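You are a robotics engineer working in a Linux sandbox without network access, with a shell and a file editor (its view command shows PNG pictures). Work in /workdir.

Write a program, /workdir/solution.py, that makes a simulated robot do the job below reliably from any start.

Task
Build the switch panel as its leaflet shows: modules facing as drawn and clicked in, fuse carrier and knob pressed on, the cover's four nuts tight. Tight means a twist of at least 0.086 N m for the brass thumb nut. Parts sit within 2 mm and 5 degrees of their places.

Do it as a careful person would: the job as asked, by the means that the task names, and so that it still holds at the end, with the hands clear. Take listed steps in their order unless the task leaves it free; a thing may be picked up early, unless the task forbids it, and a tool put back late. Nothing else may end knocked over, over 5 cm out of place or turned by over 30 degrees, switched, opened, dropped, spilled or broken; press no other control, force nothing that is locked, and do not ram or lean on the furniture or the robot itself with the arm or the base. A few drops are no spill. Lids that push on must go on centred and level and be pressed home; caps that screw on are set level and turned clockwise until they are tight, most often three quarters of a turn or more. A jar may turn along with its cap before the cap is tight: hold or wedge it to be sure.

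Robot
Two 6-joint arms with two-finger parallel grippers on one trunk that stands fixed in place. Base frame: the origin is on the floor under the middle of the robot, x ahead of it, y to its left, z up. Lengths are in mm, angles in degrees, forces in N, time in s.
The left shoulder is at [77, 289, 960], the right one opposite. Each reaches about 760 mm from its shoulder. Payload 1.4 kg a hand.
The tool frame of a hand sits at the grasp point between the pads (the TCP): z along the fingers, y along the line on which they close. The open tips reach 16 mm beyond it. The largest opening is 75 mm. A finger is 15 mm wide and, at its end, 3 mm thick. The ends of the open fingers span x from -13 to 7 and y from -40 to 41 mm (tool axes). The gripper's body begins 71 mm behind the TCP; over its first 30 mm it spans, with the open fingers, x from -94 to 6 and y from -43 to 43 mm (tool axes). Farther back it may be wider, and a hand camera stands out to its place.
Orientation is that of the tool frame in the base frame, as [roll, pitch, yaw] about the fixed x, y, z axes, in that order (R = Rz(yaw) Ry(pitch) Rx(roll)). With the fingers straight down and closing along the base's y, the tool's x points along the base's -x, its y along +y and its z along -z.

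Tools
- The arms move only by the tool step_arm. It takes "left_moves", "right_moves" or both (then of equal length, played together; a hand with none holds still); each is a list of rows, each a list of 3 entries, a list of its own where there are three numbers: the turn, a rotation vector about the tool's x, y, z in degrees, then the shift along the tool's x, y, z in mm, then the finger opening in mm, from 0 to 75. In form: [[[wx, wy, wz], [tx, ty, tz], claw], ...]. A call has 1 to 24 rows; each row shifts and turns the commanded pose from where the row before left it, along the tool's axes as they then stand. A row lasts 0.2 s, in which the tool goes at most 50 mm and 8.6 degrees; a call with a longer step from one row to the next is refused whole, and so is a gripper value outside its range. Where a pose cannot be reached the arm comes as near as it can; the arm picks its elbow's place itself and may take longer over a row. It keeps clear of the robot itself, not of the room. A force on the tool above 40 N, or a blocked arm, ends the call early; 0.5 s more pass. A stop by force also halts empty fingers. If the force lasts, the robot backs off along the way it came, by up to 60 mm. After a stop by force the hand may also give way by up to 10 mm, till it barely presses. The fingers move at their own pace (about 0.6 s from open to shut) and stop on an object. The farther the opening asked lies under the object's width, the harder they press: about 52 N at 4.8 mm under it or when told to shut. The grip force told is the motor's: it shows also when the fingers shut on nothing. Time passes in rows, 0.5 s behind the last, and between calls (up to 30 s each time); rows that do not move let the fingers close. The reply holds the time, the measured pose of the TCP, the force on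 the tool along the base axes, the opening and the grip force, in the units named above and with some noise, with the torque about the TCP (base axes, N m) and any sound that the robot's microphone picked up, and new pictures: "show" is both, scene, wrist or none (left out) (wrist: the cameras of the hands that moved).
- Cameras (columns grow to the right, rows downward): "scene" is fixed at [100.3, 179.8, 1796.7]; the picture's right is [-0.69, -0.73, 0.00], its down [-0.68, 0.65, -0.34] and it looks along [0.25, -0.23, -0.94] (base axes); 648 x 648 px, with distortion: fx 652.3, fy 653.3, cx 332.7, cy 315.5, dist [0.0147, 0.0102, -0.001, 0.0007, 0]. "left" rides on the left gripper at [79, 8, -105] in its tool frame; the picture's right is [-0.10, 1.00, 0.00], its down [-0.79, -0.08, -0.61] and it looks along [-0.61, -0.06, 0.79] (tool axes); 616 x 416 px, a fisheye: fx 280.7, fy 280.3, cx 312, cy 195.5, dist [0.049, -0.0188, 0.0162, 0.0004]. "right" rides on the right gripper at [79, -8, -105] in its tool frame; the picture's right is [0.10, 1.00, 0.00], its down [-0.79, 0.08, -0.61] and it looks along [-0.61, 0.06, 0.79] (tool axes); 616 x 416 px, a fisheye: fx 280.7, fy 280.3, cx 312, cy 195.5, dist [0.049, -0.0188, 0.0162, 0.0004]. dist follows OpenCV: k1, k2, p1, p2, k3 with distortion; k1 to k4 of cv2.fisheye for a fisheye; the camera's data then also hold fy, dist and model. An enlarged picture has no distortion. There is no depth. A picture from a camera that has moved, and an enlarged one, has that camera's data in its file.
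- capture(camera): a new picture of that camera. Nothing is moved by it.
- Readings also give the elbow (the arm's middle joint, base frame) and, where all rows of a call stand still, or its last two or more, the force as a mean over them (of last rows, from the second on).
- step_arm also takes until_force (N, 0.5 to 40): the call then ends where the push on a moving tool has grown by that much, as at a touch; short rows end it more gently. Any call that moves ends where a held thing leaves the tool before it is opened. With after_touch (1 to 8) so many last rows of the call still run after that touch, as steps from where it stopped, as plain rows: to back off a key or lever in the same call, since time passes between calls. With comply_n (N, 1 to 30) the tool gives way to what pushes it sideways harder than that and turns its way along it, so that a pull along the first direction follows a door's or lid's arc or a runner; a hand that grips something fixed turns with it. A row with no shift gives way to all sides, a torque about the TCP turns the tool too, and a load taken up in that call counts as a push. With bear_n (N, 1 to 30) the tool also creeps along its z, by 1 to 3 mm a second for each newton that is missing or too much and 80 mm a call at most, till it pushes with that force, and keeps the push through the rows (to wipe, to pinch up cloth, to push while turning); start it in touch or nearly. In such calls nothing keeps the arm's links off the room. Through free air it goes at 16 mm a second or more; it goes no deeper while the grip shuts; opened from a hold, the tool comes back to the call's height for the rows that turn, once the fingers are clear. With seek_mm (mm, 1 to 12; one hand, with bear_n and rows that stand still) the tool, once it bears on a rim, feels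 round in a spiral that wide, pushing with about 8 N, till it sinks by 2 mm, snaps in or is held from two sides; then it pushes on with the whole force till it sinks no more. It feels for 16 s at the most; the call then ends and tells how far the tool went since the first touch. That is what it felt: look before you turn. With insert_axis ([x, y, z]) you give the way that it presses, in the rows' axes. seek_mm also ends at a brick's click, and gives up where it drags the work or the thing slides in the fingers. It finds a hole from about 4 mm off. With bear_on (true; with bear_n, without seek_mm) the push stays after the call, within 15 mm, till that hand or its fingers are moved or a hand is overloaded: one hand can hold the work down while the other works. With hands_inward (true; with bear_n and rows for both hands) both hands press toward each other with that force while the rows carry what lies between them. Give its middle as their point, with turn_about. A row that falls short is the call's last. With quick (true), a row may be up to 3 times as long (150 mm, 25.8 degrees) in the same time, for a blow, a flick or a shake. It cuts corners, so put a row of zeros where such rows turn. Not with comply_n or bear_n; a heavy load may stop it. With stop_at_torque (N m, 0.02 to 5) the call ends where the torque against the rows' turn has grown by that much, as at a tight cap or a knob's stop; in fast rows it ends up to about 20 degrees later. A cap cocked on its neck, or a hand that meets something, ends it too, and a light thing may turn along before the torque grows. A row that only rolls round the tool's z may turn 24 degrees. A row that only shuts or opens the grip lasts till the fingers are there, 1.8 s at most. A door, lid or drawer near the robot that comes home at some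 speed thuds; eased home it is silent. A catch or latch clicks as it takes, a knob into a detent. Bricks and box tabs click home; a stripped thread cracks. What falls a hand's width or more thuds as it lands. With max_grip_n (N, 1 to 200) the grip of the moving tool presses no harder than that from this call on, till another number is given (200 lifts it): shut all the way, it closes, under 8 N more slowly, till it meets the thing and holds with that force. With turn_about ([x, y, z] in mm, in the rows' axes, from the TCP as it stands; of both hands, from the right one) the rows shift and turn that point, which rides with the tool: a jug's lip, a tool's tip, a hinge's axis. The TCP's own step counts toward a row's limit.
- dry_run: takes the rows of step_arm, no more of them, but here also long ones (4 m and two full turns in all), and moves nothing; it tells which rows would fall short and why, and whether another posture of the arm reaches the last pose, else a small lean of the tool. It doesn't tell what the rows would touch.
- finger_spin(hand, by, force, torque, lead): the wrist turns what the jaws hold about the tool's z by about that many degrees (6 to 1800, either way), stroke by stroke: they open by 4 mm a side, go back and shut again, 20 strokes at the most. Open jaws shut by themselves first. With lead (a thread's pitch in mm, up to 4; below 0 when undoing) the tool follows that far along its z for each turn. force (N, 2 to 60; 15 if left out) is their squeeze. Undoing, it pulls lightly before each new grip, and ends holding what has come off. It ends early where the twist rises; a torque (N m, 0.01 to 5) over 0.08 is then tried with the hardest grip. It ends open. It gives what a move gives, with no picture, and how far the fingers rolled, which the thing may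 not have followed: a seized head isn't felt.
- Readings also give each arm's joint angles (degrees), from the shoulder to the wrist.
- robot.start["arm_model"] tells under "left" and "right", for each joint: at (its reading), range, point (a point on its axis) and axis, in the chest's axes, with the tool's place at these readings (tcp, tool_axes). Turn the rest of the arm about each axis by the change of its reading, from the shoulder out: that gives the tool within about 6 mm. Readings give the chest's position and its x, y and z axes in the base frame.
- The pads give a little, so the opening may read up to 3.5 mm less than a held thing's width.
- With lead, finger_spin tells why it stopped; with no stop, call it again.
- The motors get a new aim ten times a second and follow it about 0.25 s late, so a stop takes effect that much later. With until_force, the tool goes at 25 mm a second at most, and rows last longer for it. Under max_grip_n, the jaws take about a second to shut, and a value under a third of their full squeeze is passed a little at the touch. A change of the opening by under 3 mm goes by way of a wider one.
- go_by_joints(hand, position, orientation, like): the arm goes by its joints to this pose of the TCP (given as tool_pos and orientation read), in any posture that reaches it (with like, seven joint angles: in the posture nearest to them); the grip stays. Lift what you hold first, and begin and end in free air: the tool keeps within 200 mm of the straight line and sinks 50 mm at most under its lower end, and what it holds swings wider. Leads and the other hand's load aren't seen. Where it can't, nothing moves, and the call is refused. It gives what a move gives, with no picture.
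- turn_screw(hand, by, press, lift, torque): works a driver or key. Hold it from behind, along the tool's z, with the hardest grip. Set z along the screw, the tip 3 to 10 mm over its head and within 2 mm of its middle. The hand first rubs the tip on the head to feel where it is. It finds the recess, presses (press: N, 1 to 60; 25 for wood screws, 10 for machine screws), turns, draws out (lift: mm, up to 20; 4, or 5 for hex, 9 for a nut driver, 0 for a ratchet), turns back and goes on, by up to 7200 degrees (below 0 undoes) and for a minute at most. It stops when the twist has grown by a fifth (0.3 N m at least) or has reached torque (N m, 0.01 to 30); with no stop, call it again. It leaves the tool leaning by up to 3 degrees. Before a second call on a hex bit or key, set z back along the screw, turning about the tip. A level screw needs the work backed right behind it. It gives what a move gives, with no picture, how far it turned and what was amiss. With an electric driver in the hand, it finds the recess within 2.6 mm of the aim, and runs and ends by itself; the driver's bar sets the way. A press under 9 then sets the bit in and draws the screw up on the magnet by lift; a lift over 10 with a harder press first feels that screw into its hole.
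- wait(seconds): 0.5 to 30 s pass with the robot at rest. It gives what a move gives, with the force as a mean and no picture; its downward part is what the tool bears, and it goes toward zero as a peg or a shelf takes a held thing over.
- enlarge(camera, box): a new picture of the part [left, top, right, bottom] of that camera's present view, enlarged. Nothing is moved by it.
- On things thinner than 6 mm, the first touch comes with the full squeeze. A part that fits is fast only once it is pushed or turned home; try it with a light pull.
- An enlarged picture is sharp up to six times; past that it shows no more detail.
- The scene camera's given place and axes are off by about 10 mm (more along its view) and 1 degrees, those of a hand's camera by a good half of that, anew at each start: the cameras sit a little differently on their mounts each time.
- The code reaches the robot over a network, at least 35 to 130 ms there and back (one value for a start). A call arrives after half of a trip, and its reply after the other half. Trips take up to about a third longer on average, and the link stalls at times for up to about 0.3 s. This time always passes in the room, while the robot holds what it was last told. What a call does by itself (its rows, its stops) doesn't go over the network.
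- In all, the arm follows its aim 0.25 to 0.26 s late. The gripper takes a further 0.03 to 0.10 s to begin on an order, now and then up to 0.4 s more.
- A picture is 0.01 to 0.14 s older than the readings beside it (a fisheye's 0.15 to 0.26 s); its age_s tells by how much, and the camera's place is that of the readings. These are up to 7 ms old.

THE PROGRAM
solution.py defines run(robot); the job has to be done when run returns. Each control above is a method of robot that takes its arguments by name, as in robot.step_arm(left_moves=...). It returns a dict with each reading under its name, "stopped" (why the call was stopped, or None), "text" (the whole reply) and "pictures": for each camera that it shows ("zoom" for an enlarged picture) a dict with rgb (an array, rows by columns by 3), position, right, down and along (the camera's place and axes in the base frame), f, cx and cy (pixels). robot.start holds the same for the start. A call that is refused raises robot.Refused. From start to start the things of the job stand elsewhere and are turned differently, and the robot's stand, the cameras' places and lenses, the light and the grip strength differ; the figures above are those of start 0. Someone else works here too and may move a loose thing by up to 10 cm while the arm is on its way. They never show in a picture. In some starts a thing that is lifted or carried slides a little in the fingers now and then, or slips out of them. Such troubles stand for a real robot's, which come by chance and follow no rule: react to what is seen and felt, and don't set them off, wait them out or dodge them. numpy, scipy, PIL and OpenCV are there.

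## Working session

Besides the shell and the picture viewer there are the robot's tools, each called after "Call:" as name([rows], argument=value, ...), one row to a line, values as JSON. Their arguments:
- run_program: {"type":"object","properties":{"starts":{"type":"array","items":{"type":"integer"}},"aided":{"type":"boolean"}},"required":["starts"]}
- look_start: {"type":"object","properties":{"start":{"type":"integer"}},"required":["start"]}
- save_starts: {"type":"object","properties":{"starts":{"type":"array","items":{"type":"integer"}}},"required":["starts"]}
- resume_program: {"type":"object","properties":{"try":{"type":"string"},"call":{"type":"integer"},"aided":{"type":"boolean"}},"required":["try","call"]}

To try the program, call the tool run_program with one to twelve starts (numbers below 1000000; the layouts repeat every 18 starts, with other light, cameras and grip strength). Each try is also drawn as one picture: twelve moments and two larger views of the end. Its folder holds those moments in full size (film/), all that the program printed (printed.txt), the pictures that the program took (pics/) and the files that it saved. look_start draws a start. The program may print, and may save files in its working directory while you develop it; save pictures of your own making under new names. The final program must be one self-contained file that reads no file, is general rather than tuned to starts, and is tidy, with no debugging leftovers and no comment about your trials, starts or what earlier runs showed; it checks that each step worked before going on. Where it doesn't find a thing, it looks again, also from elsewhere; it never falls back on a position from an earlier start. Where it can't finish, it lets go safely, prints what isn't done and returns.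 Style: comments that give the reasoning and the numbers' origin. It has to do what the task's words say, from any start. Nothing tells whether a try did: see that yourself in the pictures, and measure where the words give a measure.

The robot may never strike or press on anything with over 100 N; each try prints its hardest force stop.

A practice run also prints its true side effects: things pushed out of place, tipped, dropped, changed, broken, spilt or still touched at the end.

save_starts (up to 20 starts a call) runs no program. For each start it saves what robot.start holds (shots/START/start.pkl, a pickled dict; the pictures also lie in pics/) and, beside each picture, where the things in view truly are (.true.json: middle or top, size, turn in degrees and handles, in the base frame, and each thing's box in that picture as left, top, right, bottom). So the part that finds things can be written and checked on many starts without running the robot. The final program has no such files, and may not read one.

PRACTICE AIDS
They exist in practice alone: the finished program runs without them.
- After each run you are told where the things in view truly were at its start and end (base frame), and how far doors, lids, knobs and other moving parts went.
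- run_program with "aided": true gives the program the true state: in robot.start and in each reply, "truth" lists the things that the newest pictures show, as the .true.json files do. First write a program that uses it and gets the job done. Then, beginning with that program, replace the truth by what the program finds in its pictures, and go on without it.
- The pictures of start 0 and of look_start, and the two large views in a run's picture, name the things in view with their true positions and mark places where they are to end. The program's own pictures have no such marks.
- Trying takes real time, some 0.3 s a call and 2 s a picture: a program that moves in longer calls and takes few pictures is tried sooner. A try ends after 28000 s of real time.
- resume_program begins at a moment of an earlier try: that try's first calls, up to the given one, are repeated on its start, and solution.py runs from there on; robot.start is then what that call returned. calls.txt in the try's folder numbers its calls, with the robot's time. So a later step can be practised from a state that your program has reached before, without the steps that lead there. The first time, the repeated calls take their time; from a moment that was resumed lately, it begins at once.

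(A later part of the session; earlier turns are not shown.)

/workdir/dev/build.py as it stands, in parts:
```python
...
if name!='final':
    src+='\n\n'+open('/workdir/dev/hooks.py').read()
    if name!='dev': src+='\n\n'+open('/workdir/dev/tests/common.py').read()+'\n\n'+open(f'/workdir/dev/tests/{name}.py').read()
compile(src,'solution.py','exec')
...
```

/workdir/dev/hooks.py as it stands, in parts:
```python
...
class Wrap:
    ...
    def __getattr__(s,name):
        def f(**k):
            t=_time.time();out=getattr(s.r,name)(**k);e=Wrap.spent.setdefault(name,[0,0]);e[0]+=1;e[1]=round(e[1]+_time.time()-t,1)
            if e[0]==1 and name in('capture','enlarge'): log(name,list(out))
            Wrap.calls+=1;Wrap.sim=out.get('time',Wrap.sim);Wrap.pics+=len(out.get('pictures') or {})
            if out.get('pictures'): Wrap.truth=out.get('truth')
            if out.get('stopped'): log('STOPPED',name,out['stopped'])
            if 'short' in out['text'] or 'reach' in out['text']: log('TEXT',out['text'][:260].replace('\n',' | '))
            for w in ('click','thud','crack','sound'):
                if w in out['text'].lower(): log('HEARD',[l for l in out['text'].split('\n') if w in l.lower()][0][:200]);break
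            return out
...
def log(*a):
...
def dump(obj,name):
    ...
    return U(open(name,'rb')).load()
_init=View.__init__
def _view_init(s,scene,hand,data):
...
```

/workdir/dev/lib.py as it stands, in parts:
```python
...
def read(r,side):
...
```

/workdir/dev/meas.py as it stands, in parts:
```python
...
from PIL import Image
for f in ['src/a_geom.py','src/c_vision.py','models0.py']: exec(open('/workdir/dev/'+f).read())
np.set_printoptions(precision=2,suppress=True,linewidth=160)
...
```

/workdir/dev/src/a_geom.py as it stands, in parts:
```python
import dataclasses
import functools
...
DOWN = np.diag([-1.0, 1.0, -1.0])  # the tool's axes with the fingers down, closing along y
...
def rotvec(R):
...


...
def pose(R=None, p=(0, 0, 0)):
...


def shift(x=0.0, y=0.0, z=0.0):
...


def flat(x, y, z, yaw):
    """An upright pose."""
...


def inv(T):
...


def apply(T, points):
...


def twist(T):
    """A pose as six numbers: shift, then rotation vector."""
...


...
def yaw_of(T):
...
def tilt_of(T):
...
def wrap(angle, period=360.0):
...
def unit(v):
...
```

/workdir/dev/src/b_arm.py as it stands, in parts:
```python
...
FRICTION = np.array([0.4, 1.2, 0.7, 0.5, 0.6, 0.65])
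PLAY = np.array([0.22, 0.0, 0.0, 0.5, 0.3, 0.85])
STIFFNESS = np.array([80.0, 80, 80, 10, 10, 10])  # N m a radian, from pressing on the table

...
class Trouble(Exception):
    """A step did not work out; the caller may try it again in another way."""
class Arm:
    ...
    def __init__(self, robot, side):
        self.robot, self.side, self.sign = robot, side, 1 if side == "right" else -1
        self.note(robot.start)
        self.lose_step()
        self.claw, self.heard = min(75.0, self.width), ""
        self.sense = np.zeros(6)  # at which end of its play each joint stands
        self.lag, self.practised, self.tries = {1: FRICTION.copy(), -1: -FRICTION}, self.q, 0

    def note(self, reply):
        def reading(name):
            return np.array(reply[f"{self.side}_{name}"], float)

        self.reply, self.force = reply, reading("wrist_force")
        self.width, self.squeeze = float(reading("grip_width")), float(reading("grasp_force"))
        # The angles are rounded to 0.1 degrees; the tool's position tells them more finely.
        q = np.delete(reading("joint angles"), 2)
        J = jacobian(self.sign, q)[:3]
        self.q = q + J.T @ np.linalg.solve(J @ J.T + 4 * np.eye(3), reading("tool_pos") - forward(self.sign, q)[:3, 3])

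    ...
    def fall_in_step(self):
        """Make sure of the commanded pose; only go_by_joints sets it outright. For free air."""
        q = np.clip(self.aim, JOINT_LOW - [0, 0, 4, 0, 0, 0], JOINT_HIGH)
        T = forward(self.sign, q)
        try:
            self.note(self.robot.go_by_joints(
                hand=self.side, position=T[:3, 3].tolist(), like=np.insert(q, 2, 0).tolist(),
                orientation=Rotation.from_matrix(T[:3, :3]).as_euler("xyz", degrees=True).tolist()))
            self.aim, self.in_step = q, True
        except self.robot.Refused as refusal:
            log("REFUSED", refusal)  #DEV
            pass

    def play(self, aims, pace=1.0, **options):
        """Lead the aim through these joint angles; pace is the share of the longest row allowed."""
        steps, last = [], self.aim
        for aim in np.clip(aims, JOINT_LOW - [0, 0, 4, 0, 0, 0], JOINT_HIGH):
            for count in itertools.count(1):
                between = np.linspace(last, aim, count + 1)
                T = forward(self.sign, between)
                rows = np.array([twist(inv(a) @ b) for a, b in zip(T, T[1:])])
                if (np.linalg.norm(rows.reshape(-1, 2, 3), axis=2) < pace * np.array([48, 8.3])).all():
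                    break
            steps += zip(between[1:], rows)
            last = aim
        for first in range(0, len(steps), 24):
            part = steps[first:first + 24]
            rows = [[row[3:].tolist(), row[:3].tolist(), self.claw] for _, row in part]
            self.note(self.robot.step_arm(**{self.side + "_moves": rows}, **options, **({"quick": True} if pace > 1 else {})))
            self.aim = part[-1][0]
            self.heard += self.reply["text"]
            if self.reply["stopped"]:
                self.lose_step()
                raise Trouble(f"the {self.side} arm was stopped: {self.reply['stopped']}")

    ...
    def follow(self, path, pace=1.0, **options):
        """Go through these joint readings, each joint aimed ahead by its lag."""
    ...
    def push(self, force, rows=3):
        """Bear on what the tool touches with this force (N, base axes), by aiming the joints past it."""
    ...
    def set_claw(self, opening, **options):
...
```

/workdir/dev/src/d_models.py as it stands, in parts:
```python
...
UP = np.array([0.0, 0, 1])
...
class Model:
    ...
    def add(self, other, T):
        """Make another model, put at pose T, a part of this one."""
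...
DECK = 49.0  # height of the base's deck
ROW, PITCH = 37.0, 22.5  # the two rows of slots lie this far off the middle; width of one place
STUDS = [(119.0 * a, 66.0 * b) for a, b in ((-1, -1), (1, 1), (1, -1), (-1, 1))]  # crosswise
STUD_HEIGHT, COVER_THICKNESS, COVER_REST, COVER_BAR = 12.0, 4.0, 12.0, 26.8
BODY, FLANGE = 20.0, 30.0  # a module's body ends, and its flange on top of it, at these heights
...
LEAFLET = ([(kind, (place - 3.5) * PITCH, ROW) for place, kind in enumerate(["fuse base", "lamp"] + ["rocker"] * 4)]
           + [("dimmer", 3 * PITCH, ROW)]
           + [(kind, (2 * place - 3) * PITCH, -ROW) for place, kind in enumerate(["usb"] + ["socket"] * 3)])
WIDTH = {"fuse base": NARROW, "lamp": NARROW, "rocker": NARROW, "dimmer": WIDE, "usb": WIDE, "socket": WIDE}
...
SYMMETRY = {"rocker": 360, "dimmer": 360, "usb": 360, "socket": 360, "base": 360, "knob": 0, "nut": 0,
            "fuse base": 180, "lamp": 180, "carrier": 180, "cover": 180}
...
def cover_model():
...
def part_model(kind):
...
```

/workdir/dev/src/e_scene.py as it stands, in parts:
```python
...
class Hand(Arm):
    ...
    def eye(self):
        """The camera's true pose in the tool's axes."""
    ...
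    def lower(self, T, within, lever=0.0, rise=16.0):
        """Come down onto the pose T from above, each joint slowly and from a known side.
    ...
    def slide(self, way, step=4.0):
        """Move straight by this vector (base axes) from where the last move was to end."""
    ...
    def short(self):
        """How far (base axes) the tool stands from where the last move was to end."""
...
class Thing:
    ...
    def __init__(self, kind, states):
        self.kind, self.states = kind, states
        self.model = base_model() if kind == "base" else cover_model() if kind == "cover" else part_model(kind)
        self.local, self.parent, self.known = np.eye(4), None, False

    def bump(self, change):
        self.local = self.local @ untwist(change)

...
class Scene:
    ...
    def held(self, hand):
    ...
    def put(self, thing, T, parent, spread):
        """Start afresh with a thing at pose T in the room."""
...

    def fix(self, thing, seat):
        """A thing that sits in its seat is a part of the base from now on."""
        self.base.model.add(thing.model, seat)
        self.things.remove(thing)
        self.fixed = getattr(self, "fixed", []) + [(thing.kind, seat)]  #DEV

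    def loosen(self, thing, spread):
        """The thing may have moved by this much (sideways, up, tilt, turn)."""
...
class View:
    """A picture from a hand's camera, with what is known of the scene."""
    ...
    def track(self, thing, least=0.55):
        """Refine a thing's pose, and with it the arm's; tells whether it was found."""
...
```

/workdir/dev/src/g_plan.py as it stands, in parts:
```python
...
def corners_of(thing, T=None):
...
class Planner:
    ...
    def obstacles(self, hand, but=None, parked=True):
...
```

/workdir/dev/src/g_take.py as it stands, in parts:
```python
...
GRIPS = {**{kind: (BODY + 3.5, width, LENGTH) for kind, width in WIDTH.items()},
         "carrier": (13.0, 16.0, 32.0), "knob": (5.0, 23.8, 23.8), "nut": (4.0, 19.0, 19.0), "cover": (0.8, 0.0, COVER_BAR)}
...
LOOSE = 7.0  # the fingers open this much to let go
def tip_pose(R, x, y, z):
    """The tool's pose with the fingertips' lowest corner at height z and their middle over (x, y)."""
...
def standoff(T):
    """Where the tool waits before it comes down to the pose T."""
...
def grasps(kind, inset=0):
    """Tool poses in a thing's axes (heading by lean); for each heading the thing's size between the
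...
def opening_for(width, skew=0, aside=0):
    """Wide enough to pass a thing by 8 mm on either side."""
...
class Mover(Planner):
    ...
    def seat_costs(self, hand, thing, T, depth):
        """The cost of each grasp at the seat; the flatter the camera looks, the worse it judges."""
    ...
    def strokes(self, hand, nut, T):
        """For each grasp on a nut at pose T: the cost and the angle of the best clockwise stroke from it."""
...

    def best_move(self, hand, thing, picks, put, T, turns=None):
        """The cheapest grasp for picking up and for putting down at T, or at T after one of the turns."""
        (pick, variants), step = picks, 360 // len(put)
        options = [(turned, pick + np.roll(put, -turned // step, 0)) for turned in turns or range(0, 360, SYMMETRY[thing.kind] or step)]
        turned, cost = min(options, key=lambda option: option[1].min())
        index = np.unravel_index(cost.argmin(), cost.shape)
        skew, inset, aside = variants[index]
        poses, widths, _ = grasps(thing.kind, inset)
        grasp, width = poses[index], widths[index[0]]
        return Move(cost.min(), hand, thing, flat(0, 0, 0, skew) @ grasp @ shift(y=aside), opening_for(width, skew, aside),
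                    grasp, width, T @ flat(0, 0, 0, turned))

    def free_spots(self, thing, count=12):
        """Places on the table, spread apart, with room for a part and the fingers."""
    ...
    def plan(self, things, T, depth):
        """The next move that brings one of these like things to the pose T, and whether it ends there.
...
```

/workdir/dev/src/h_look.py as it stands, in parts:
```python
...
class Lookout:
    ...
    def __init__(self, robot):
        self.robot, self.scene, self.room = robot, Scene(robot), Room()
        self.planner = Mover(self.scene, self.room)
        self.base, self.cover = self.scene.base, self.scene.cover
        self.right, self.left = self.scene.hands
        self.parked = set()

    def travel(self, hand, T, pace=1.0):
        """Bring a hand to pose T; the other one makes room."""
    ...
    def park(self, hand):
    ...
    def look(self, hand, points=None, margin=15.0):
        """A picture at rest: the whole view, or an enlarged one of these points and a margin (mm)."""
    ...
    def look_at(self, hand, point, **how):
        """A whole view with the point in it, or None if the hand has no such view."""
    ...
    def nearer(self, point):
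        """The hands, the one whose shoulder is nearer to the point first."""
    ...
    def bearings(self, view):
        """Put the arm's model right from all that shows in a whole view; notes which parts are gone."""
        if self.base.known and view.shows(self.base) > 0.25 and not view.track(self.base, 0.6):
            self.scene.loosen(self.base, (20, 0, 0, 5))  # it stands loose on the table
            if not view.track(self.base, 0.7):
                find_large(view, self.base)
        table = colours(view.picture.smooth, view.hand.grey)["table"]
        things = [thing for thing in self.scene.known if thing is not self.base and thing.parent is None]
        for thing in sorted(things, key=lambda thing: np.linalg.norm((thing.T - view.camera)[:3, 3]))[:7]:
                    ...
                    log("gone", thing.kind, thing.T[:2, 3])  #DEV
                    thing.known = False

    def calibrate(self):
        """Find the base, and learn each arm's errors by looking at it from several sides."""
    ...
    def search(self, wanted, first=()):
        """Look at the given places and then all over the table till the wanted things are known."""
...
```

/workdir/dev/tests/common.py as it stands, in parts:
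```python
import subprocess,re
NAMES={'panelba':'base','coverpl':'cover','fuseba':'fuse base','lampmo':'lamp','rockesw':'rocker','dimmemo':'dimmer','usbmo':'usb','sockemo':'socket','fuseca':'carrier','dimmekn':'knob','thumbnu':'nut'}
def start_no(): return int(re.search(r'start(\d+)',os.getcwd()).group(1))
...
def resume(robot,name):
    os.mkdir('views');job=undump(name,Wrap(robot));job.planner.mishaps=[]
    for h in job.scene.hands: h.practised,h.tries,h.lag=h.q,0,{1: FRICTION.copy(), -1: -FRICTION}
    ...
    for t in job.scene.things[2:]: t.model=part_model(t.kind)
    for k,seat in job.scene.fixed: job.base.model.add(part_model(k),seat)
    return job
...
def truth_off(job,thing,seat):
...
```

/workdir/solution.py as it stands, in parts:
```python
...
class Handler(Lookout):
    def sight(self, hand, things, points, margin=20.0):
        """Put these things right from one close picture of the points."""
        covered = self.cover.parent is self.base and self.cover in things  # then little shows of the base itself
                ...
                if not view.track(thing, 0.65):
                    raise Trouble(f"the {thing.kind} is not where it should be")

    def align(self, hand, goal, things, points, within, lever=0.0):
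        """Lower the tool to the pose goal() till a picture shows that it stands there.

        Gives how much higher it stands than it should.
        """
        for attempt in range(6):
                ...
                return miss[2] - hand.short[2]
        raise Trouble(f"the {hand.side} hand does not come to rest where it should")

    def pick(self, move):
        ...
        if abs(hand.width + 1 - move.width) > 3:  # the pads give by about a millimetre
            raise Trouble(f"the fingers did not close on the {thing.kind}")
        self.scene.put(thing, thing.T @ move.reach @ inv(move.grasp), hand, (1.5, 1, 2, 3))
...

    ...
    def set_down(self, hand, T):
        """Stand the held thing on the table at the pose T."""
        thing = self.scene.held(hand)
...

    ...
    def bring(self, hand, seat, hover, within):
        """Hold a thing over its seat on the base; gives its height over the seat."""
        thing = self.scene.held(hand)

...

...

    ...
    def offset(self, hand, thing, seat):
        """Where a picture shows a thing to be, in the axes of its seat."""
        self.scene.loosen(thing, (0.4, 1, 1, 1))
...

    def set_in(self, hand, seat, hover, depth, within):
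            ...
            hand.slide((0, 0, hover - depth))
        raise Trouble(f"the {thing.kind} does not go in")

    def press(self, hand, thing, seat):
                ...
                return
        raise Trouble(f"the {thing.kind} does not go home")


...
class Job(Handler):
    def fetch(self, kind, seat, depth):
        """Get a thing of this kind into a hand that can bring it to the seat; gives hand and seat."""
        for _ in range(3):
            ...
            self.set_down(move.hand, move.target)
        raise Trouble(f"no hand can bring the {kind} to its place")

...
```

View /workdir/dev/v/a.png

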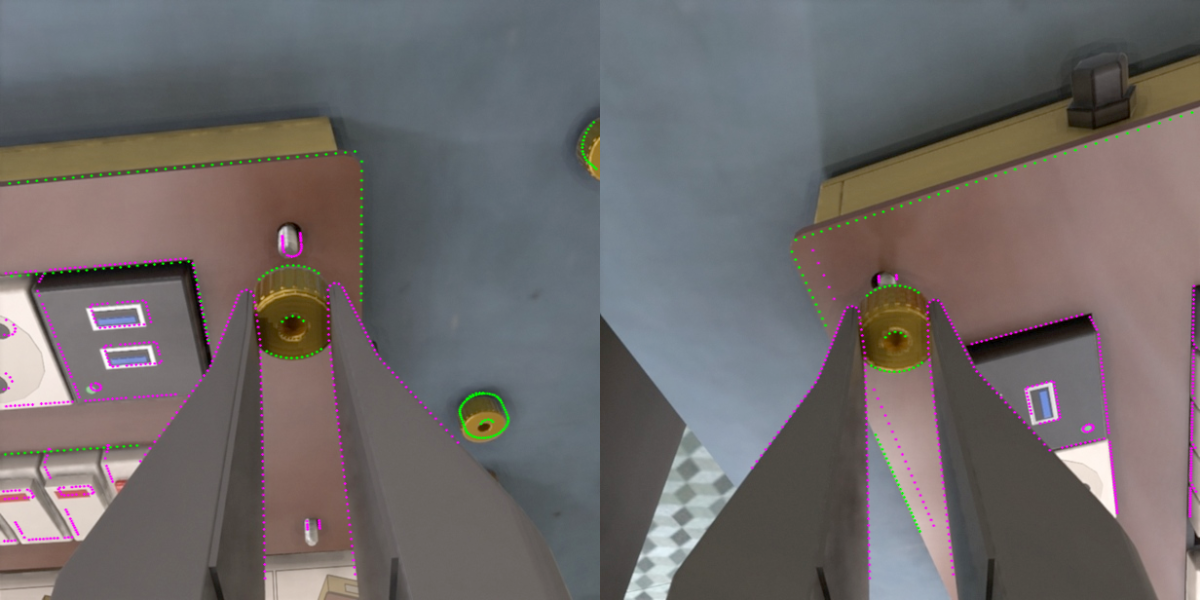

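```bash
cd /workdir/dev; cat > src/i_handle.py <<'EOF'
# ----------------------------------------------------------------------------------------------
# Picking things up, setting them down, and fitting them
# ----------------------------------------------------------------------------------------------

@dataclasses.dataclass
class Fitting:
    """How a kind of thing goes into its seat. Heights are those of its foot over the seat."""
    hover: float  # it is aimed from here, clear of all that stands round the seat
    depth: float  # the hand is sent down to here
    entered: float  # below this it is in
    within: float  # how near the aim has to be: about half of what the lead-in forgives
    rim: float = 0.0  # where a small part comes to stand if it misses
    top: float = FLANGE  # the height (over its foot) of the face that is pressed
    spread: tuple = (4, 4)  # the fingers' opening for that, along and across it, to spare marks and holes


MODULE = Fitting(37, 8, BODY - 3.5, 0.9)
FITTINGS = {"fuse base": dataclasses.replace(MODULE, spread=(34, 12)),
            "lamp": dataclasses.replace(MODULE, top=33),
            "rocker": dataclasses.replace(MODULE, top=33.2),
            "dimmer": dataclasses.replace(MODULE, spread=(24, 24)),
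            "usb": dataclasses.replace(MODULE, spread=(24, 24)),
            "socket": dataclasses.replace(MODULE, spread=(30, 30)),
            # The fingertips come to rest on the modules, with the studs 2.5 mm into the cover's holes.
            "cover": Fitting(17, 6, 10.4, 1.0, top=COVER_THICKNESS),
            "nut": Fitting(11, 2, 6.4, 0.6, rim=STUD_HEIGHT - COVER_THICKNESS),
            "knob": Fitting(13.5, 0, 6, 0.7, rim=10, top=15.2),
            "carrier": Fitting(13, 0, 5.5, 0.7, rim=9.5, top=22)}


class Handler(Lookout):
    def sight(self, hand, things, points, margin=20.0):
        """Put these things right from one close picture of the points."""
        if self.base in things and things[-1].kind == "nut":
            margin = 45  # at the cover's corners it takes the nearest modules to tell where the base is
        view = self.look(hand, None if np.ptp(points, axis=0).max() > 200 else points, margin)
        for thing in things:
            if not view.track(thing):
                self.scene.loosen(thing, (4, 4, 6, 6) if thing.parent else (4, 0, 0, 3))
                if not view.track(thing, 0.65):
                    raise Trouble(f"the {thing.kind} is not where it should be")

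    def align(self, hand, goal, things, points, within, lever=0.0):
        """Lower the tool to the pose goal() till a picture shows that it stands there.

        Gives how much higher it stands than it should.
        """
        for attempt in range(6):
            hand.lower(goal(), within, lever)
            self.sight(hand, things, points())
            miss, swing = hand.T[:3, 3] - goal()[:3, 3], np.radians(yaw_of(hand.T @ inv(goal())))
            log("align", miss, rotvec(hand.T[:3, :3] @ goal()[:3, :3].T), "short", hand.short)  #DEV
            if np.linalg.norm([*miss[:2], lever * swing]) < within * (1 + attempt / 4) and abs(miss[2]) < 3:
                return miss[2] - hand.short[2]
        raise Trouble(f"the {hand.side} hand does not come to rest where it should")

    def reach(self, hand, things, tool, opening):
        """Bring the open fingers round the last of the things; tool is their pose in its axes."""
        thing = things[-1]
        drop = thing.model.height + 4 - GRIPS[thing.kind][0]
        hand.set_claw(opening, max_grip_n=FULL_GRIP)
        self.travel(hand, standoff(thing.T @ tool))
        self.scene.loosen(things[0], (1.5, 0, 0, 1.5))
        self.sight(hand, things, corners_of(thing), 35)
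        high = self.align(hand, lambda: shift(z=drop) @ thing.T @ tool, things, lambda: corners_of(thing), 2.5)
        hand.slide((0, 0, -drop - high))

    def shut(self, hand, thing, width, grip=FULL_GRIP):
        hand.set_claw(0, max_grip_n=grip)
        if abs(hand.width + 1 - width) > 3:  # the pads give by about a millimetre
            raise Trouble(f"the fingers did not close on the {thing.kind}")

    def pick(self, move):
        hand, thing = move.hand, move.thing
        self.reach(hand, [thing], move.reach, move.opening)
        self.shut(hand, thing, move.width)
        log("shut", hand.width, hand.squeeze, hand.short)  #DEV
        thing.origin = thing.T if thing.parent is None else thing.origin
        self.scene.put(thing, thing.T @ move.reach @ inv(move.grasp), hand, (1.5, 1, 2, 3))
        hand.slide((0, 0, 30))
        self.sight(hand, [thing], corners_of(thing))
        log("held", twist(move.grasp @ thing.local))  #DEV

    def let_go(self, hand, parent, spread):
        thing = self.scene.held(hand)
        hand.set_claw(hand.width + 1 + (LOOSE / 2 if thing is self.cover else LOOSE))  # the rockers' keys are near
        self.scene.put(thing, thing.T, parent, spread)
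        hand.slide((0, 0, 24))

    def set_down(self, hand, T):
        """Stand the held thing on the table at the pose T."""
        thing = self.scene.held(hand)
        self.travel(hand, standoff(T @ inv(thing.local)))
        self.scene.loosen(thing, (0.3, 0.3, 0.5, 0.5))
        self.bearings(self.look(hand))
        self.sight(hand, [thing], corners_of(thing))
        hand.lower(shift(z=12) @ T @ inv(thing.local), 3)
        hand.slide((0, 0, -15))  # the arm is so soft that 3 mm too far make only 2 N
        self.let_go(hand, None, (0, 0, 0, 0))
        self.scene.put(thing, flat(*T[:3, 3], yaw_of(T)), None, (4, 0.1, 0.1, 4))
        self.sight(hand, [thing], corners_of(thing))

    def bring(self, hand, seat, fitting):
        """Hold a thing over its seat on the base; gives its height over the seat."""
        thing = self.scene.held(hand)

        def goal():
            return shift(z=fitting.hover) @ self.base.T @ seat @ inv(thing.local)

        def points():
            self.scene.loosen(thing, (0.2, 0.2, 0.3, 0.3))
            return np.r_[corners_of(thing), corners_of(thing, self.base.T @ seat)]

        lever = 0.8 * thing.model.radius if SYMMETRY[thing.kind] else 0
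        return fitting.hover + self.align(hand, goal, [self.base, thing], points, fitting.within, lever)

    def offset(self, hand, thing, seat):
        """Where a picture shows a thing to be, in the axes of its seat."""
        self.scene.loosen(thing, (0.4, 1, 1, 1))
        self.scene.loosen(self.base, (0.5, 0, 0, 0.2))
        self.sight(hand, [self.base, thing], corners_of(thing), 25)
        log("offset", twist(inv(self.base.T @ seat) @ thing.T), "short", hand.short, hand.force, *truth_off(self, thing, seat))  #DEV
        return inv(self.base.T @ seat) @ thing.T

    def set_in(self, hand, seat):
        """Lower the held thing into its seat and let it go there."""
        thing = self.scene.held(hand)
        fitting, aim = FITTINGS[thing.kind], seat
        self.travel(hand, shift(z=fitting.hover + 20) @ self.base.T @ seat @ inv(thing.local))
        self.scene.loosen(thing, (0.5, 0.5, 1, 1))
        view = self.look(hand)
        self.bearings(view)
        view.track(thing)
        # A picture tells a small part's distance only to a few millimetres. Once the part stands on
        # the rim its height is known, and that settles it. A nut sinks too little to tell whether it
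        # is in, so it is first stood on its stud's top on purpose.
        for ahead, aside in [(0, 4.5)] * (thing.kind == "nut") + [(0, 0), (0, 0), (1, 0), (-1, 0)]:
            axes = unit((inv(self.base.T @ aim) @ hand.T)[:2, :2].T)
            hand.slide((0, 0, fitting.depth - self.bring(hand, aim @ shift(*[ahead, aside] @ axes), fitting)))
            place = self.offset(hand, thing, aim)[:3, 3]
            if place[2] < fitting.entered and not aside:
                thing.seat = seat
                return
            if fitting.rim:
                ray = place - apply(inv(self.base.T @ aim), (hand.T @ hand.eye)[:3, 3])
                aim = aim @ shift(*ray / ray[2] * np.clip(place[2] - fitting.rim, -3, 3))
            hand.slide((0, 0, fitting.hover - fitting.depth))
        raise Trouble(f"the {thing.kind} does not go in")

    def seated(self, hand, thing):
        """Where a thing that is in its seat stands. The seat holds it sideways, so only its height is sought."""
        self.scene.put(thing, self.base.T @ thing.seat, self.base, (0.3, 4, 1.5, 1))
        return self.offset(hand, thing, thing.seat)

    def press(self, hand, thing):
        """Press a thing home with the fingertips; the cover needs that only if it hangs."""
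        fitting, R = FITTINGS[thing.kind], hand.T[:3, :3]
        across = abs((R.T @ thing.T[:3, 0])[1]) > 0.7
        off = self.seated(hand, thing) if thing is self.cover else self.offset(hand, thing, thing.seat)
        for attempt, force in enumerate((12, 18, 18, 24, 0)):
            tops = corners_of(thing, off)[:, 2] - corners_of(thing, np.eye(4))[:, 2]
            if (attempt or thing is self.cover) and off[2, 3] < (1.0 if attempt == 1 else 1.5) and tops.max() < 2.5:
                return
            if not force:
                break
            # A thing that stands cocked is pressed on its high side.
            cocked = attempt > 0 and np.ptp(tops) > 1.5
            spot = corners_of(thing, np.eye(4))[tops.argmax(), :2] * [0.3, 0.65] * cocked
            if thing is self.cover:
                spot = np.sign(off[2, :2] + 1e-9) * [118, 40]
            hand.set_claw(4 if cocked else fitting.spread[int(across)])
            high = self.align(hand, lambda: tip_pose(R, *apply(thing.T, (*spot, fitting.top + 7))), [self.base, thing], lambda: corners_of(thing), 2.5)
            hand.slide((0, 0, -7 - high - (inv(self.base.T @ thing.seat) @ thing.T)[2, 3]))
            hand.push(-force * UP)
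            hand.push(0 * UP)
            hand.slide((0, 0, 22))
            off = self.seated(hand, thing)
        raise Trouble(f"the {thing.kind} does not go home")
EOF
cat > src/j_job.py <<'EOF'
# ----------------------------------------------------------------------------------------------
# The job
# ----------------------------------------------------------------------------------------------

# A nut that is set on its stud stands 5 mm over the cover, and comes down 0.8 mm with each turn (M5).
THREAD, LEAD = 5.0, 0.8
# Under this grip a nut follows the fingers while it runs free, and slips at about 0.2 N m.
SPIN_GRIP = 30
# The task asks for 0.086 N m. The joints' friction shows in the reading with up to 0.1 N m.
TIGHT = 0.3

STEPS = ([(kind, shift(x, y, DECK - BODY)) for kind, x, y in LEAFLET] + [("cover", shift(z=DECK))]
         + [("nut", shift(x, y, DECK + COVER_THICKNESS)) for x, y in STUDS]
         + [("knob", shift(3 * PITCH, ROW, DECK + 10)), ("carrier", shift(-3.5 * PITCH, ROW, DECK + 0.5))])


class Job(Handler):
    def survey(self):
        if not self.base.known:
            self.calibrate()
        with contextlib.suppress(Trouble):  # what is still missing is looked for again when its turn comes
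            self.search(self.scene.things)

    def fetch(self, kind, seat):
        """Get a thing of this kind into a hand that can bring it to the seat; gives hand and seat."""
        depth = {"cover": 16, "nut": 0}.get(kind, 13.5 if kind in WIDTH else 0)
        for _ in range(4):
            things = [thing for thing in self.scene.things if thing.kind == kind]
            if not any(thing.known for thing in things):
                self.search(things[:1], [thing.T[:2, 3] for thing in things if thing.T[2, 3]])
            move, direct = self.planner.plan([thing for thing in things if thing.known], self.base.T @ seat, depth)
            log("PLAN", kind, move.hand.side, round(move.cost, 1), "lean", round(tilt_of(move.grasp @ pose(DOWN))), "odd", twist(inv(move.grasp) @ move.reach).round(), move.thing.T[:2, 3], "" if direct else move.target[:2, 3])  #DEV
            seat_turned, self.busy = inv(self.base.T) @ move.target, move.thing
            self.pick(move)
            if direct:
                return move.hand, seat_turned
            self.set_down(move.hand, move.target)
        raise Trouble(f"no hand can bring the {kind} to its place")

    def fit(self, kind, seat):
        """Put a thing of this kind in its seat and make it fast there; goes on from an earlier attempt."""
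        thing = next((thing for thing in self.scene.known if thing.kind == kind and thing.parent is self.base), None)
        if thing is None:
            hand, seat = self.fetch(kind, seat)
            thing = self.scene.held(hand)
            self.set_in(hand, seat)
            if kind == "nut":  # a first turn lets the thread take, so that the nut stays when it is let go
                self.stroke(hand, self.base.T @ seat @ shift(z=THREAD - 1), inv(self.base.T @ seat @ shift(z=THREAD)) @ hand.T, 0, 30)
            self.let_go(hand, self.base, (0.5, 5, 2, 1))
        elif kind != "nut":
            hand, grasp, _ = self.planner.at_seat(thing)
            self.travel(hand, standoff(self.base.T @ thing.seat @ grasp))
            self.bearings(self.look(hand))
        if kind == "nut":
            self.screw_down(thing)
        else:
            self.press(hand, thing)
        if thing is self.cover:  # it has a millimetre of play on the studs
            thing.seat = flat(*thing.local[:2, 3], DECK, yaw_of(thing.local))
        self.scene.fix(thing, thing.seat)

    def stroke(self, hand, T, grasp, start, end, pace=1.0, **options):
        """Turn the tool clockwise about a nut at pose T, from one angle to another."""
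        angles = np.linspace(start, end, 2 + int(abs(end - start) / (7.5 * pace)))
        hand.follow([hand.reading(T @ flat(0, 0, 0, -angle) @ grasp) for angle in angles], pace, **options)

    def screw_down(self, nut):
        """Turn a nut stroke by stroke till it is down and tight, with a look before each new grip."""
        def place():
            return self.base.T @ nut.seat @ shift(z=max(0.0, THREAD - LEAD * nut.turned / 360))

        def angle_now():
            return stroke / 2 - wrap(yaw_of(inv(place()) @ hand.T @ inv(grasp)) + stroke / 2)

        hand, grasp, stroke = self.planner.at_seat(nut)
        log("SCREW", hand.side, "lean", round(tilt_of(grasp @ pose(DOWN))), stroke)  #DEV
        width = GRIPS["nut"][1]
        self.scene.put(nut, place(), self.base, (0.15, 0.7, 0.1, 0.1))
        self.reach(hand, [self.base, nut], grasp, opening_for(width))
        while nut.turned < 1.6 * 360 * THREAD / LEAD:
            hand.follow([hand.reading(place() @ grasp)])
            self.shut(hand, nut, width, SPIN_GRIP)
            first, tight = angle_now(), False
            if nut.turned + stroke < 0.85 * 360 * THREAD / LEAD:
                self.stroke(hand, place(), grasp, 0, stroke)
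            else:
                tight = self.tighten(hand, place(), grasp, stroke)
            last, moment = angle_now(), hand.moment
            nut.turned += last - first
            hand.set_claw(opening_for(width))
            if tight:
                return hand.slide((0, 0, 24))
            self.stroke(hand, place(), grasp, last, 0, 2.0)
            hand.fall_in_step()
            self.scene.put(nut, place(), self.base, (0.15, 0.7, 0.1, 0.1))
            self.scene.loosen(self.base, (0.5, 0, 0, 0.2))
            self.sight(hand, [self.base, nut], corners_of(nut))
            log("stroke", round(nut.turned), round(last - first), "m", moment, "h", (inv(nut.seat) @ nut.local)[:3, 3], "miss", apply(inv(place() @ grasp), hand.T[:3, 3]), *truth_off(self, nut, nut.seat))  #DEV
        raise Trouble("the nut does not get tight")

    def tighten(self, hand, T, grasp, stroke):
        """A stroke in short steps, feeling the twist after each; tells whether the nut got tight."""
        angle, step, grip = 0, 12, SPIN_GRIP
        while angle < stroke:
            self.stroke(hand, T, grasp, angle, min(stroke, angle + step), max_grip_n=grip)
            angle += step
            log("  twist", angle, hand.moment, hand.width)  #DEV
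            if hand.moment[2] > TIGHT and grip == FULL_GRIP:
                return True
            if hand.moment[2] > TIGHT / 2.3:
                step, grip = 3, FULL_GRIP
        return False

    def put_back(self, hand):
        """Stand the held thing where it came from, or at the free spot that suits the grasp best."""
        thing = self.scene.held(hand)
        spots = [] if thing is self.cover else self.planner.free_spots(thing)
        places = np.array([thing.origin] + [flat(*spot, yaw) for spot in spots for yaw in range(0, 360, 30)])
        tools = places @ inv(thing.local)
        cost = self.planner.costs(hand, [tools, standoff(tools)], hand.width + LOOSE, self.planner.obstacles(hand))
        self.set_down(hand, places[cost.argmin()])

    def recover(self):
        """After some trouble: hands free and clear, and a fresh look at the thing in question."""
        for hand in self.scene.hands:
            if hand in self.parked:
                continue
            self.planner.mishaps.append(hand.T)
            hand.forget_lag()
            thing = self.scene.held(hand)
            if thing is not None and hand.width < 0.6 * min(size for size in GRIPS[thing.kind][1:] if size):
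                self.scene.lose(thing)
            elif thing is not None and thing.kind == "nut" and thing.seat is not None:
                self.scene.put(thing, thing.T, self.base, (0.5, 2, 1, 1))
            if not hand.in_step:
                hand.fall_in_step()
            if self.scene.held(hand) is None and hand.claw == 0:
                hand.set_claw(hand.width + 1 + LOOSE, max_grip_n=FULL_GRIP)
            with contextlib.suppress(Trouble):
                hand.slide((0, 0, 35))
            if self.scene.held(hand) is not None:
                self.put_back(hand)
        thing = self.busy
        if thing is not None and thing.known:
            hand = self.nearer(thing.T[:3, 3])[0]
            hand.set_claw(75)
            view = self.look_at(hand, thing.T[:3, 3])
            if view is not None:
                self.bearings(view)
            if thing.parent is None and (view is None or not view.track(thing, 0.7)):
                self.scene.lose(thing)

    def attempt(self, step, *arguments):
        """Do a step, putting things right and trying again if it goes wrong; tells whether it is done."""
        self.planner.mishaps, self.busy = [], None
        for attempt in range(6):
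            try:
                if attempt:
                    self.recover()
                step(*arguments)
                return True
            except (Trouble, self.robot.Refused) as trouble:
                print(f"Trouble: {trouble}")
                log("TROUBLE", trouble, [frame.name for frame in traceback.extract_tb(trouble.__traceback__)][1:])  #DEV
                checkpoint(self)  #DEV
        return False

    def finish(self):
        """Put down what is held and take the hands away."""
        for _ in range(3):
            with contextlib.suppress(Trouble, self.robot.Refused):
                if any(self.scene.held(hand) for hand in self.scene.hands):
                    self.recover()
                for hand in self.scene.hands:
                    self.park(hand)
                return


def run(robot):
    job, left = Job(robot), list(STEPS)
    if job.attempt(job.survey):
        while left and job.attempt(job.fit, *left[0]):
            left.pop(0)
    job.finish()
    print("Not fitted: " + ", ".join(kind for kind, _ in left) if left else "The panel is built.")
EOF
python3 - <<'EOF'
import re
def sub(f,a,b,n=1):
    s=open(f).read();assert a in s,(f,a);open(f,'w').write(s.replace(a,b) if n==0 else s.replace(a,b,n))
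sub('src/a_geom.py','import dataclasses','import contextlib\nimport dataclasses')
sub('src/b_arm.py','''        self.lag, self.practised, self.tries = {1: FRICTION.copy(), -1: -FRICTION}, self.q, 0
''','''        self.forget_lag()

    def forget_lag(self):
        self.lag, self.practised, self.tries = {1: FRICTION.copy(), -1: -FRICTION}, self.q, 0
''')
sub('src/b_arm.py','self.claw, self.heard = min(75.0, self.width), ""','self.claw = min(75.0, self.width)')
sub('src/b_arm.py','            self.heard += self.reply["text"]\n','')
sub('src/b_arm.py','self.reply, self.force = reply, reading("wrist_force")','self.reply, self.force, self.moment = reply, reading("wrist_force"), reading("moment")')
sub('src/b_arm.py','''        try:
            self.note(self.robot.go_by_joints(''','''        with contextlib.suppress(self.robot.Refused):
            self.note(self.robot.go_by_joints(''')
sub('src/b_arm.py','''        except self.robot.Refused as refusal:
            log("REFUSED", refusal)  #DEV
            pass
''','')
sub('src/b_arm.py','STIFFNESS = ','FULL_GRIP = 200  # as max_grip_n this lifts the limit\nSTIFFNESS = ')
sub('src/e_scene.py','''        self.local, self.parent, self.known = np.eye(4), None, False
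''','''        self.local, self.parent, self.known = np.eye(4), None, False
        self.origin = self.seat = None  # where it was picked up; the seat on the base that it is in
        self.turned = 0.0  # how far a nut has been screwed on
''')
sub('src/e_scene.py','''    def fix(self''','''    def lose(self, thing):
        """A thing has to be sought again; where it was last stays noted."""
        thing.local, thing.parent, thing.known, thing.seat, thing.turned = thing.T, None, False, None, 0.0

    def fix(self''')
sub('src/h_look.py','thing.known = False','self.scene.lose(thing)')
sub('src/h_look.py','self.parked = set()','self.parked, self.busy = set(), None  # hands that are out of the way; the thing that is worked on')
sub('src/g_take.py','''    def best_move(''','''    def at_seat(self, thing):
        """The best hand and grasp for a thing that is in its seat, and for a nut the stroke's angle."""
        T, hands = self.scene.base.T @ thing.seat, self.scene.hands
        costs = np.array([self.seat_costs(hand, thing, T, 0 if thing.kind == "nut" else 16) for hand in hands])
        if not np.isfinite(costs.min()):
            raise Trouble(f"no hand can reach the {thing.kind} on the base")
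        side, *index = np.unravel_index(costs.argmin(), costs.shape)
        stroke = self.strokes(hands[side], thing, T)[1][tuple(index)] if thing.kind == "nut" else None
        return hands[side], grasps(thing.kind)[0][tuple(index)], stroke

    def best_move(''')
sub('hooks.py',"_init=View.__init__","def checkpoint(job):\n    if os.path.isdir('views'): dump(job,f'job_{Wrap.calls}.pkl')\n_init=View.__init__")
sub('hooks.py',"            t=_time.time();out=getattr(s.r,name)(**k);","            t=_time.time()\n            try: out=getattr(s.r,name)(**k)\n            except s.Refused as e: Wrap.calls+=1;log('REFUSED',name,e);raise\n            ")
sub('tests/common.py',"job.planner.mishaps=[]","job.planner.mishaps=[];job.busy=getattr(job,'busy',None)\n    for t in job.scene.things:\n        for k,v in dict(origin=None,seat=None,turned=0.).items(): setattr(t,k,getattr(t,k,v))")
sub('tests/common.py',"job.base.model.add(part_model(k),seat)","job.base.model.add(cover_model() if k=='cover' else part_model(k),seat)")
EOF
cat > tests/r1.py <<'EOF'
def run(robot):
    job=resume(robot,'../019_start19/job_808.pkl')
    for step in STEPS[11:]:
        ok=job.attempt(job.fit,*step);log('STEP',step[0],ok,round(Wrap.sim));checkpoint(job)
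        if not ok: break
    job.finish()
EOF
python3 build.py r1; grep -n "calls" ../runs/019_start19/calls.txt | head -2; head -3 ../runs/019_start19/calls.txt
```

```text
r1 2083 lines
1 1.0 s go_by_joints
2 3.3 s step_arm
3 4.1 s go_by_joints
```

Call:
resume_program(try="019_start19", call=808, aided=true)

```text
start 19: the program ran to its end; ended at 3128 s after 1216 calls; force stops 0; side effects: none; picture: runs/032_start19/film.png
truly, at the start (base frame, mm): yellow switch panel base middle [431.0, 89.0, 770.0], turned -91.0 degrees; brown cover plate middle [434.0, 424.0, 754.0], turned 1.0 degrees; grey fuse base middle [582.0, -168.0, 755.0], turned -105.0 degrees; red pilot lamp module middle [306.0, -23.0, 756.0], turned 155.0 degrees; rocker switch middle [475.0, -343.0, 758.0], turned -60.0 degrees; rocker switch middle [426.0, -146.0, 758.0], turned 64.0 degrees; rocker switch middle [638.0, -177.0, 758.0], turned -180.0 degrees; rocker switch middle [608.0, -234.0, 758.0], turned -82.0 degrees; dimmer module middle [336.0, -155.0, 760.0], turned 82.0 degrees; black usb module middle [371.0, -337.0, 755.0], turned -72.0 degrees; three-pin socket module middle [312.0, -252.0, 755.0], turned 72.0 degrees; three-pin socket module middle [409.0, -215.0, 755.0], turned -52.0 degrees; three-pin socket module middle [515.0, -212.0, 755.0], turned -87.0 degrees; blue fuse carrier middle [587.0, -277.0, 751.0], turned -109.0 degrees; black dimmer knob middle [443.0, -279.0, 747.0], turned 177.0 degrees; brass thumb nut middle [275.0, 40.0, 747.0], turned -34.0 degrees
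truly, at the end (base frame, mm): yellow switch panel base middle [429.0, 91.0, 770.0], turned -88.0 degrees; brown cover plate middle [429.0, 85.0, 790.0], turned -89.0 degrees; grey fuse base middle [464.0, 164.0, 783.0], turned -88.0 degrees; red pilot lamp module middle [465.0, 142.0, 785.0], turned -89.0 degrees; rocker switch middle [465.0, 119.0, 786.0], turned -88.0 degrees; rocker switch middle [466.0, 74.0, 786.0], turned -88.0 degrees; rocker switch middle [638.0, -177.0, 758.0], turned -180.0 degrees; rocker switch middle [466.0, 97.0, 786.0], turned -88.0 degrees; dimmer module middle [468.0, 18.0, 788.0], turned -88.0 degrees; black usb module middle [390.0, 151.0, 783.0], turned -89.0 degrees; three-pin socket module middle [394.0, 16.0, 783.0], turned -88.0 degrees; three-pin socket module middle [393.0, 61.0, 783.0], turned -88.0 degrees; three-pin socket module middle [391.0, 106.0, 783.0], turned -88.0 degrees; blue fuse carrier middle [464.0, 164.0, 800.0], turned 92.0 degrees; black dimmer knob middle [468.0, 18.0, 806.0], turned 168.0 degrees; brass thumb nut middle [498.0, -33.0, 799.0], turned -101.0 degrees
Trouble: the left arm fell short
Trouble: the right arm fell short
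Trouble: the right arm fell short
Trouble: the base is not where it should be
Trouble: the left arm fell short
Trouble: the carrier does not go in
```

```bash
cd /workdir/dev; ./lg 32_19 "align|twist|stroke|shut|held|^(left|right)_|^[a-z]*$" | cut -c1-150; ./lg 32_19 | grep -E "^[0-9]+ stroke" | awk 'NR%4==1' | cut -c1-150
```

```text
0 PLAN cover left 1.2 lean 5 odd [0. 0. 0. 0. 0. 0.] [437.09 420.76] 
7 offset [-0.35 0.12 8.98 0.43 0.01 0.4 ] short [-0.38 -0.27 2.1 ] [0.5 0.4 1. ] T [-1. 0.1] yaw 0 tilt 0 foot 56.0
8 offset [-0.46 -0.01 -0.05 0.39 -0.01 0.15] short [-1.89 -0.57 -3.84] [-0.2 -0.3 -0.8] T [-1. -0.9] yaw 0 tilt 0 foot 48.0
8 STEP cover True 1240
8 PLAN nut left 3.2 lean 0 odd [0. 0. 0. 0. 0. 0.] [372.98 307.27] 
15 offset [3.45 3.93 6.89 -0.27 -0.21 0.39] short [-0.54 -0.07 4.95] [-0.9 0.3 7.2] T [-1.8 -6. ] yaw 0 tilt 1 foot 61.0
18 offset [-0.7 0.59 5.71 -0.42 0.12 -0.01] short [0.28 0.56 2.12] [-0.5 1.6 4.7] T [-0.3 0.7] yaw -1 tilt 0 foot 57.0
18 SCREW left lean 0 150
20 OUT OF STEP [-0.11 0.05 -0.3 0.55 0.14 -3.18] time: 1343.2
21 SCREW left lean 0 150
36 STEP nut True 1611
36 PLAN nut right 4.4 lean 20 odd [0. 0. 0. 0. 0. 0.] [278.01 36.35] 
42 offset [-1.86 -3.99 7.5 1.43 0.49 0.08] short [-0.53 0.24 5.21] [0.9 -0.9 5.3] T [1. -4.8] yaw 8 tilt 3 foot 60.0
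44 offset [-0.41 0.32 5.77 0.05 0.26 -0.42] short [0.67 1.29 3.39] [0.8 -1. 1. ] T [0.5 0.2] yaw 8 tilt 2 foot 58.0
44 SCREW right lean 20 135
47 OUT OF STEP [0.05 -0.27 0.74 -1.66 0.87 3.39] time: 1730.5
48 SCREW right lean 20 105
69 STEP nut True 2045
69 PLAN nut left 3.5 lean 10 odd [0. 0. 0. 0. 0. 0.] [287.36 282.35] 
77 offset [-4.32 0.82 5.92 0.71 -0.13 -0.91] short [-0.63 -0.37 3.91] [0.2 -0.4 6.3] T [-0.1 131.2] yaw -46 tilt 0 foot 52.0
79 offset [-0.13 0.22 4.45 0.48 -0.07 -0.23] short [0.59 -0.01 1.95] [0.7 -0.4 6.1] T [0.3 130.3] yaw -46 tilt 0 foot 52.0
79 SCREW right lean 0 150
82 OUT OF STEP [-0.06 0.34 -0.36 0.7 -0.13 3.24] time: 2168.7
83 SCREW right lean 0 150
92 TROUBLE the base is not where it should be ['fit', 'screw_down', 'sight']
93 SCREW left lean 10 150
101 STEP nut True 2450
101 PLAN nut left 4.1 lean 20 odd [0. 0. 0. 0. 0. 0.] [492.9 277.22] 
109 offset [0.99 4.73 9.23 0.17 -1.1 0.1 ] short [-0.27 0.06 6.83] [0.7 0.1 5.2] T [236.7 0.6] yaw -180 tilt 0 foot 52.0
112 offset [0.82 -0.28 3.78 0.15 1.92 0.44] short [0.47 0.99 1.59] [0.5 -0.2 3.9] T [236.2 1.6] yaw -180 tilt 0 foot 52.0
112 SCREW left lean 20 150
114 OUT OF STEP [-0.04 -0.18 0.3 -1.71 -0.36 -3.28] time: 2552.7
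115 SCREW left lean 20 135
131 STEP nut True 2812
131 PLAN knob right 1.0 lean 15 odd [0. 0. 0. 0. 0. 0.] [444.39 -279.68] 
138 offset [0.12 -0.13 2.14 0.24 -0.1 -0.32] short [0.11 0.66 1.79] [-0.1 -0.5 0.6] T [0.3 -0.4] yaw 1 tilt 1 foot 60.0
139 offset [0.26 0.13 1.84 -0.86 0.15 -0.47] short [-1.81 -0.7 -4.6 ] [0.7 0.4 -1.5] T [0.3 -0.4] yaw 1 tilt 0 foot 60.0
141 offset [0.21 0.32 0.85 -0.71 -0.05 -0.05] short [0.08 0.56 1.61] [0.7 0.5 -1.5] T [0.3 -0.4] yaw 1 tilt 0 foot 58.0
141 STEP knob True 2879
141 PLAN carrier right 0.6 lean 25 odd [0. 0. 0. 0. 0. 0.] [586.38 -277.14] [290. -110.]
147 PLAN carrier left 0.8 lean 0 odd [0. 0. 0. 0. 0. 0.] [288.88 -111.24] 
155 offset [-0.42 -0.06 6.42 1.25 0.06 0.72] short [0.42 -0.79 4.78] [-0.2 0.7 3.6] T [-0.6 1.5] yaw -1 tilt 1 foot 56.0
158 offset [-1.43 1.17 9.38 1.06 0.4 0.65] short [0.34 0.04 8.54] [0.3 0.5 4.2] T [-1.6 1.6] yaw -2 tilt 1 foot 55.0
160 offset [-1.49 0.7 8.77 1.22 0.4 0.65] short [0.78 -0.05 8.9 ] [0.4 0.3 5.1] T [-2.3 0.4] yaw -1 tilt 2 foot 54.0
163 offset [0.84 1.49 12.4 0.66 1.29 -0.53] short [1.2 0.16 12.7 ] [0.5 -0.3 7.8] T [0.6 2.6] yaw -3 tilt 2 foot 57.0
163 TROUBLE the carrier does not go in ['fit', 'set_in']
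167 PLAN carrier left 1.1 lean 5 odd [0. 0. 0. 0. 0. 0.] [291.53 263.26] 
174 offset [0.99 0.05 4.71 -0.27 -0.47 -0.15] short [-0.21 1.03 4.08] [-0.3 1.7 4.2] T [1.1 1.5] yaw -1 tilt 1 foot 56.0
175 offset [0.6 -0.54 5.17 0.46 -0.85 0.07] short [-1.44 0.72 -3.25] [1.5 0.4 -2. ] T [0.1 1.5] yaw -1 tilt 1 foot 56.0
177 offset [0.47 -0.36 -0.74 -0.09 0.93 -0.14] short [-2.77 1.25 -3.12] [-0.1 0.9 -2.5] T [0. 0.5] yaw 0 tilt 1 foot 49.0
177 STEP carrier True 3123
24 stroke 297 149 m [-0.07 0.01 0.05] h [-0.04 0.09 4.59] miss [2.76 0.48 0.61] T [-0.9 1. ] yaw 36 tilt 0 foot 56.0
28 stroke 893 149 m [-0.02 0.05 0.03] h [-0.05 0.1 3.34] miss [1.15 -0.08 1.03] T [0.1 1. ] yaw 159 tilt 0 foot 55.0
32 stroke 1489 149 m [-0.08 0. 0.05] h [-0.05 0.1 2.09] miss [1.41 0.4 1.06] T [0.1 0. ] yaw -67 tilt 0 foot 53.0
36 stroke 2084 149 m [-0.05 -0.01 0.03] h [-0.05 0.1 0.81] miss [1.08 1.18 0.3 ] T [-0.9 0. ] yaw 67 tilt 0 foot 52.0
53 stroke 577 103 m [-0.02 0.08 0.02] h [-0. -0.05 3.45] miss [0.08 -0.61 1.25] T [-0.1 -0.8] yaw 146 tilt 0 foot 55.0
57 stroke 992 104 m [-0.07 0.13 0.04] h [0.02 -0.06 2.54] miss [-0.33 -0.09 0.15] T [-0.1 -0.8] yaw 123 tilt 0 foot 55.0
61 stroke 1405 103 m [0.04 0. 0.03] h [0. -0.07 1.56] miss [-1.88 0.35 0.4 ] T [-0.1 -0.8] yaw 86 tilt 0 foot 54.0
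65 stroke 1820 104 m [0.08 0.02 0.02] h [-0.01 -0.05 0.6 ] miss [1.5 0.8 1.09] T [-0.1 -0.8] yaw 38 tilt 0 foot 53.0
69 stroke 2235 104 m [0.01 0.12 0.26] h [0. -0.05 -0.26] miss [0.92 -0.34 0.94] T [-0.1 -0.8] yaw -20 tilt 0 foot 52.0
88 stroke 744 149 m [0.04 -0.19 0.02] h [0.1 -0.21 3.73] miss [-0.57 1.13 1.34] T [-1.3 133.4] yaw -45 tilt 0 foot 52.0
97 stroke 1487 149 m [0.11 -0.07 0.05] h [-0.07 0.01 1.52] miss [1.27 2.05 3.48] T [-0.2 132.4] yaw -46 tilt 0 foot 52.0
101 stroke 2082 149 m [-0.2 -0.19 0.07] h [-0.13 -0. 0.01] miss [1.12 1.45 3.36] T [-0.3 132.7] yaw -45 tilt 0 foot 52.0
121 stroke 683 134 m [-0.03 -0.03 0.07] h [-0.07 -0.05 2.98] miss [0.55 0.65 0.88] T [236.7 0.6] yaw -180 tilt 0 foot 52.0
125 stroke 1219 134 m [0.04 0.08 0. ] h [-0.08 0.03 1.59] miss [-0.2 0.31 0.9 ] T [237.7 0.7] yaw -180 tilt 0 foot 52.0
129 stroke 1756 134 m [0.06 0.1 0.04] h [-0.1 0.02 0.33] miss [0.14 0.64 1.51] T [237.7 0.7] yaw -180 tilt 0 foot 52.0
```

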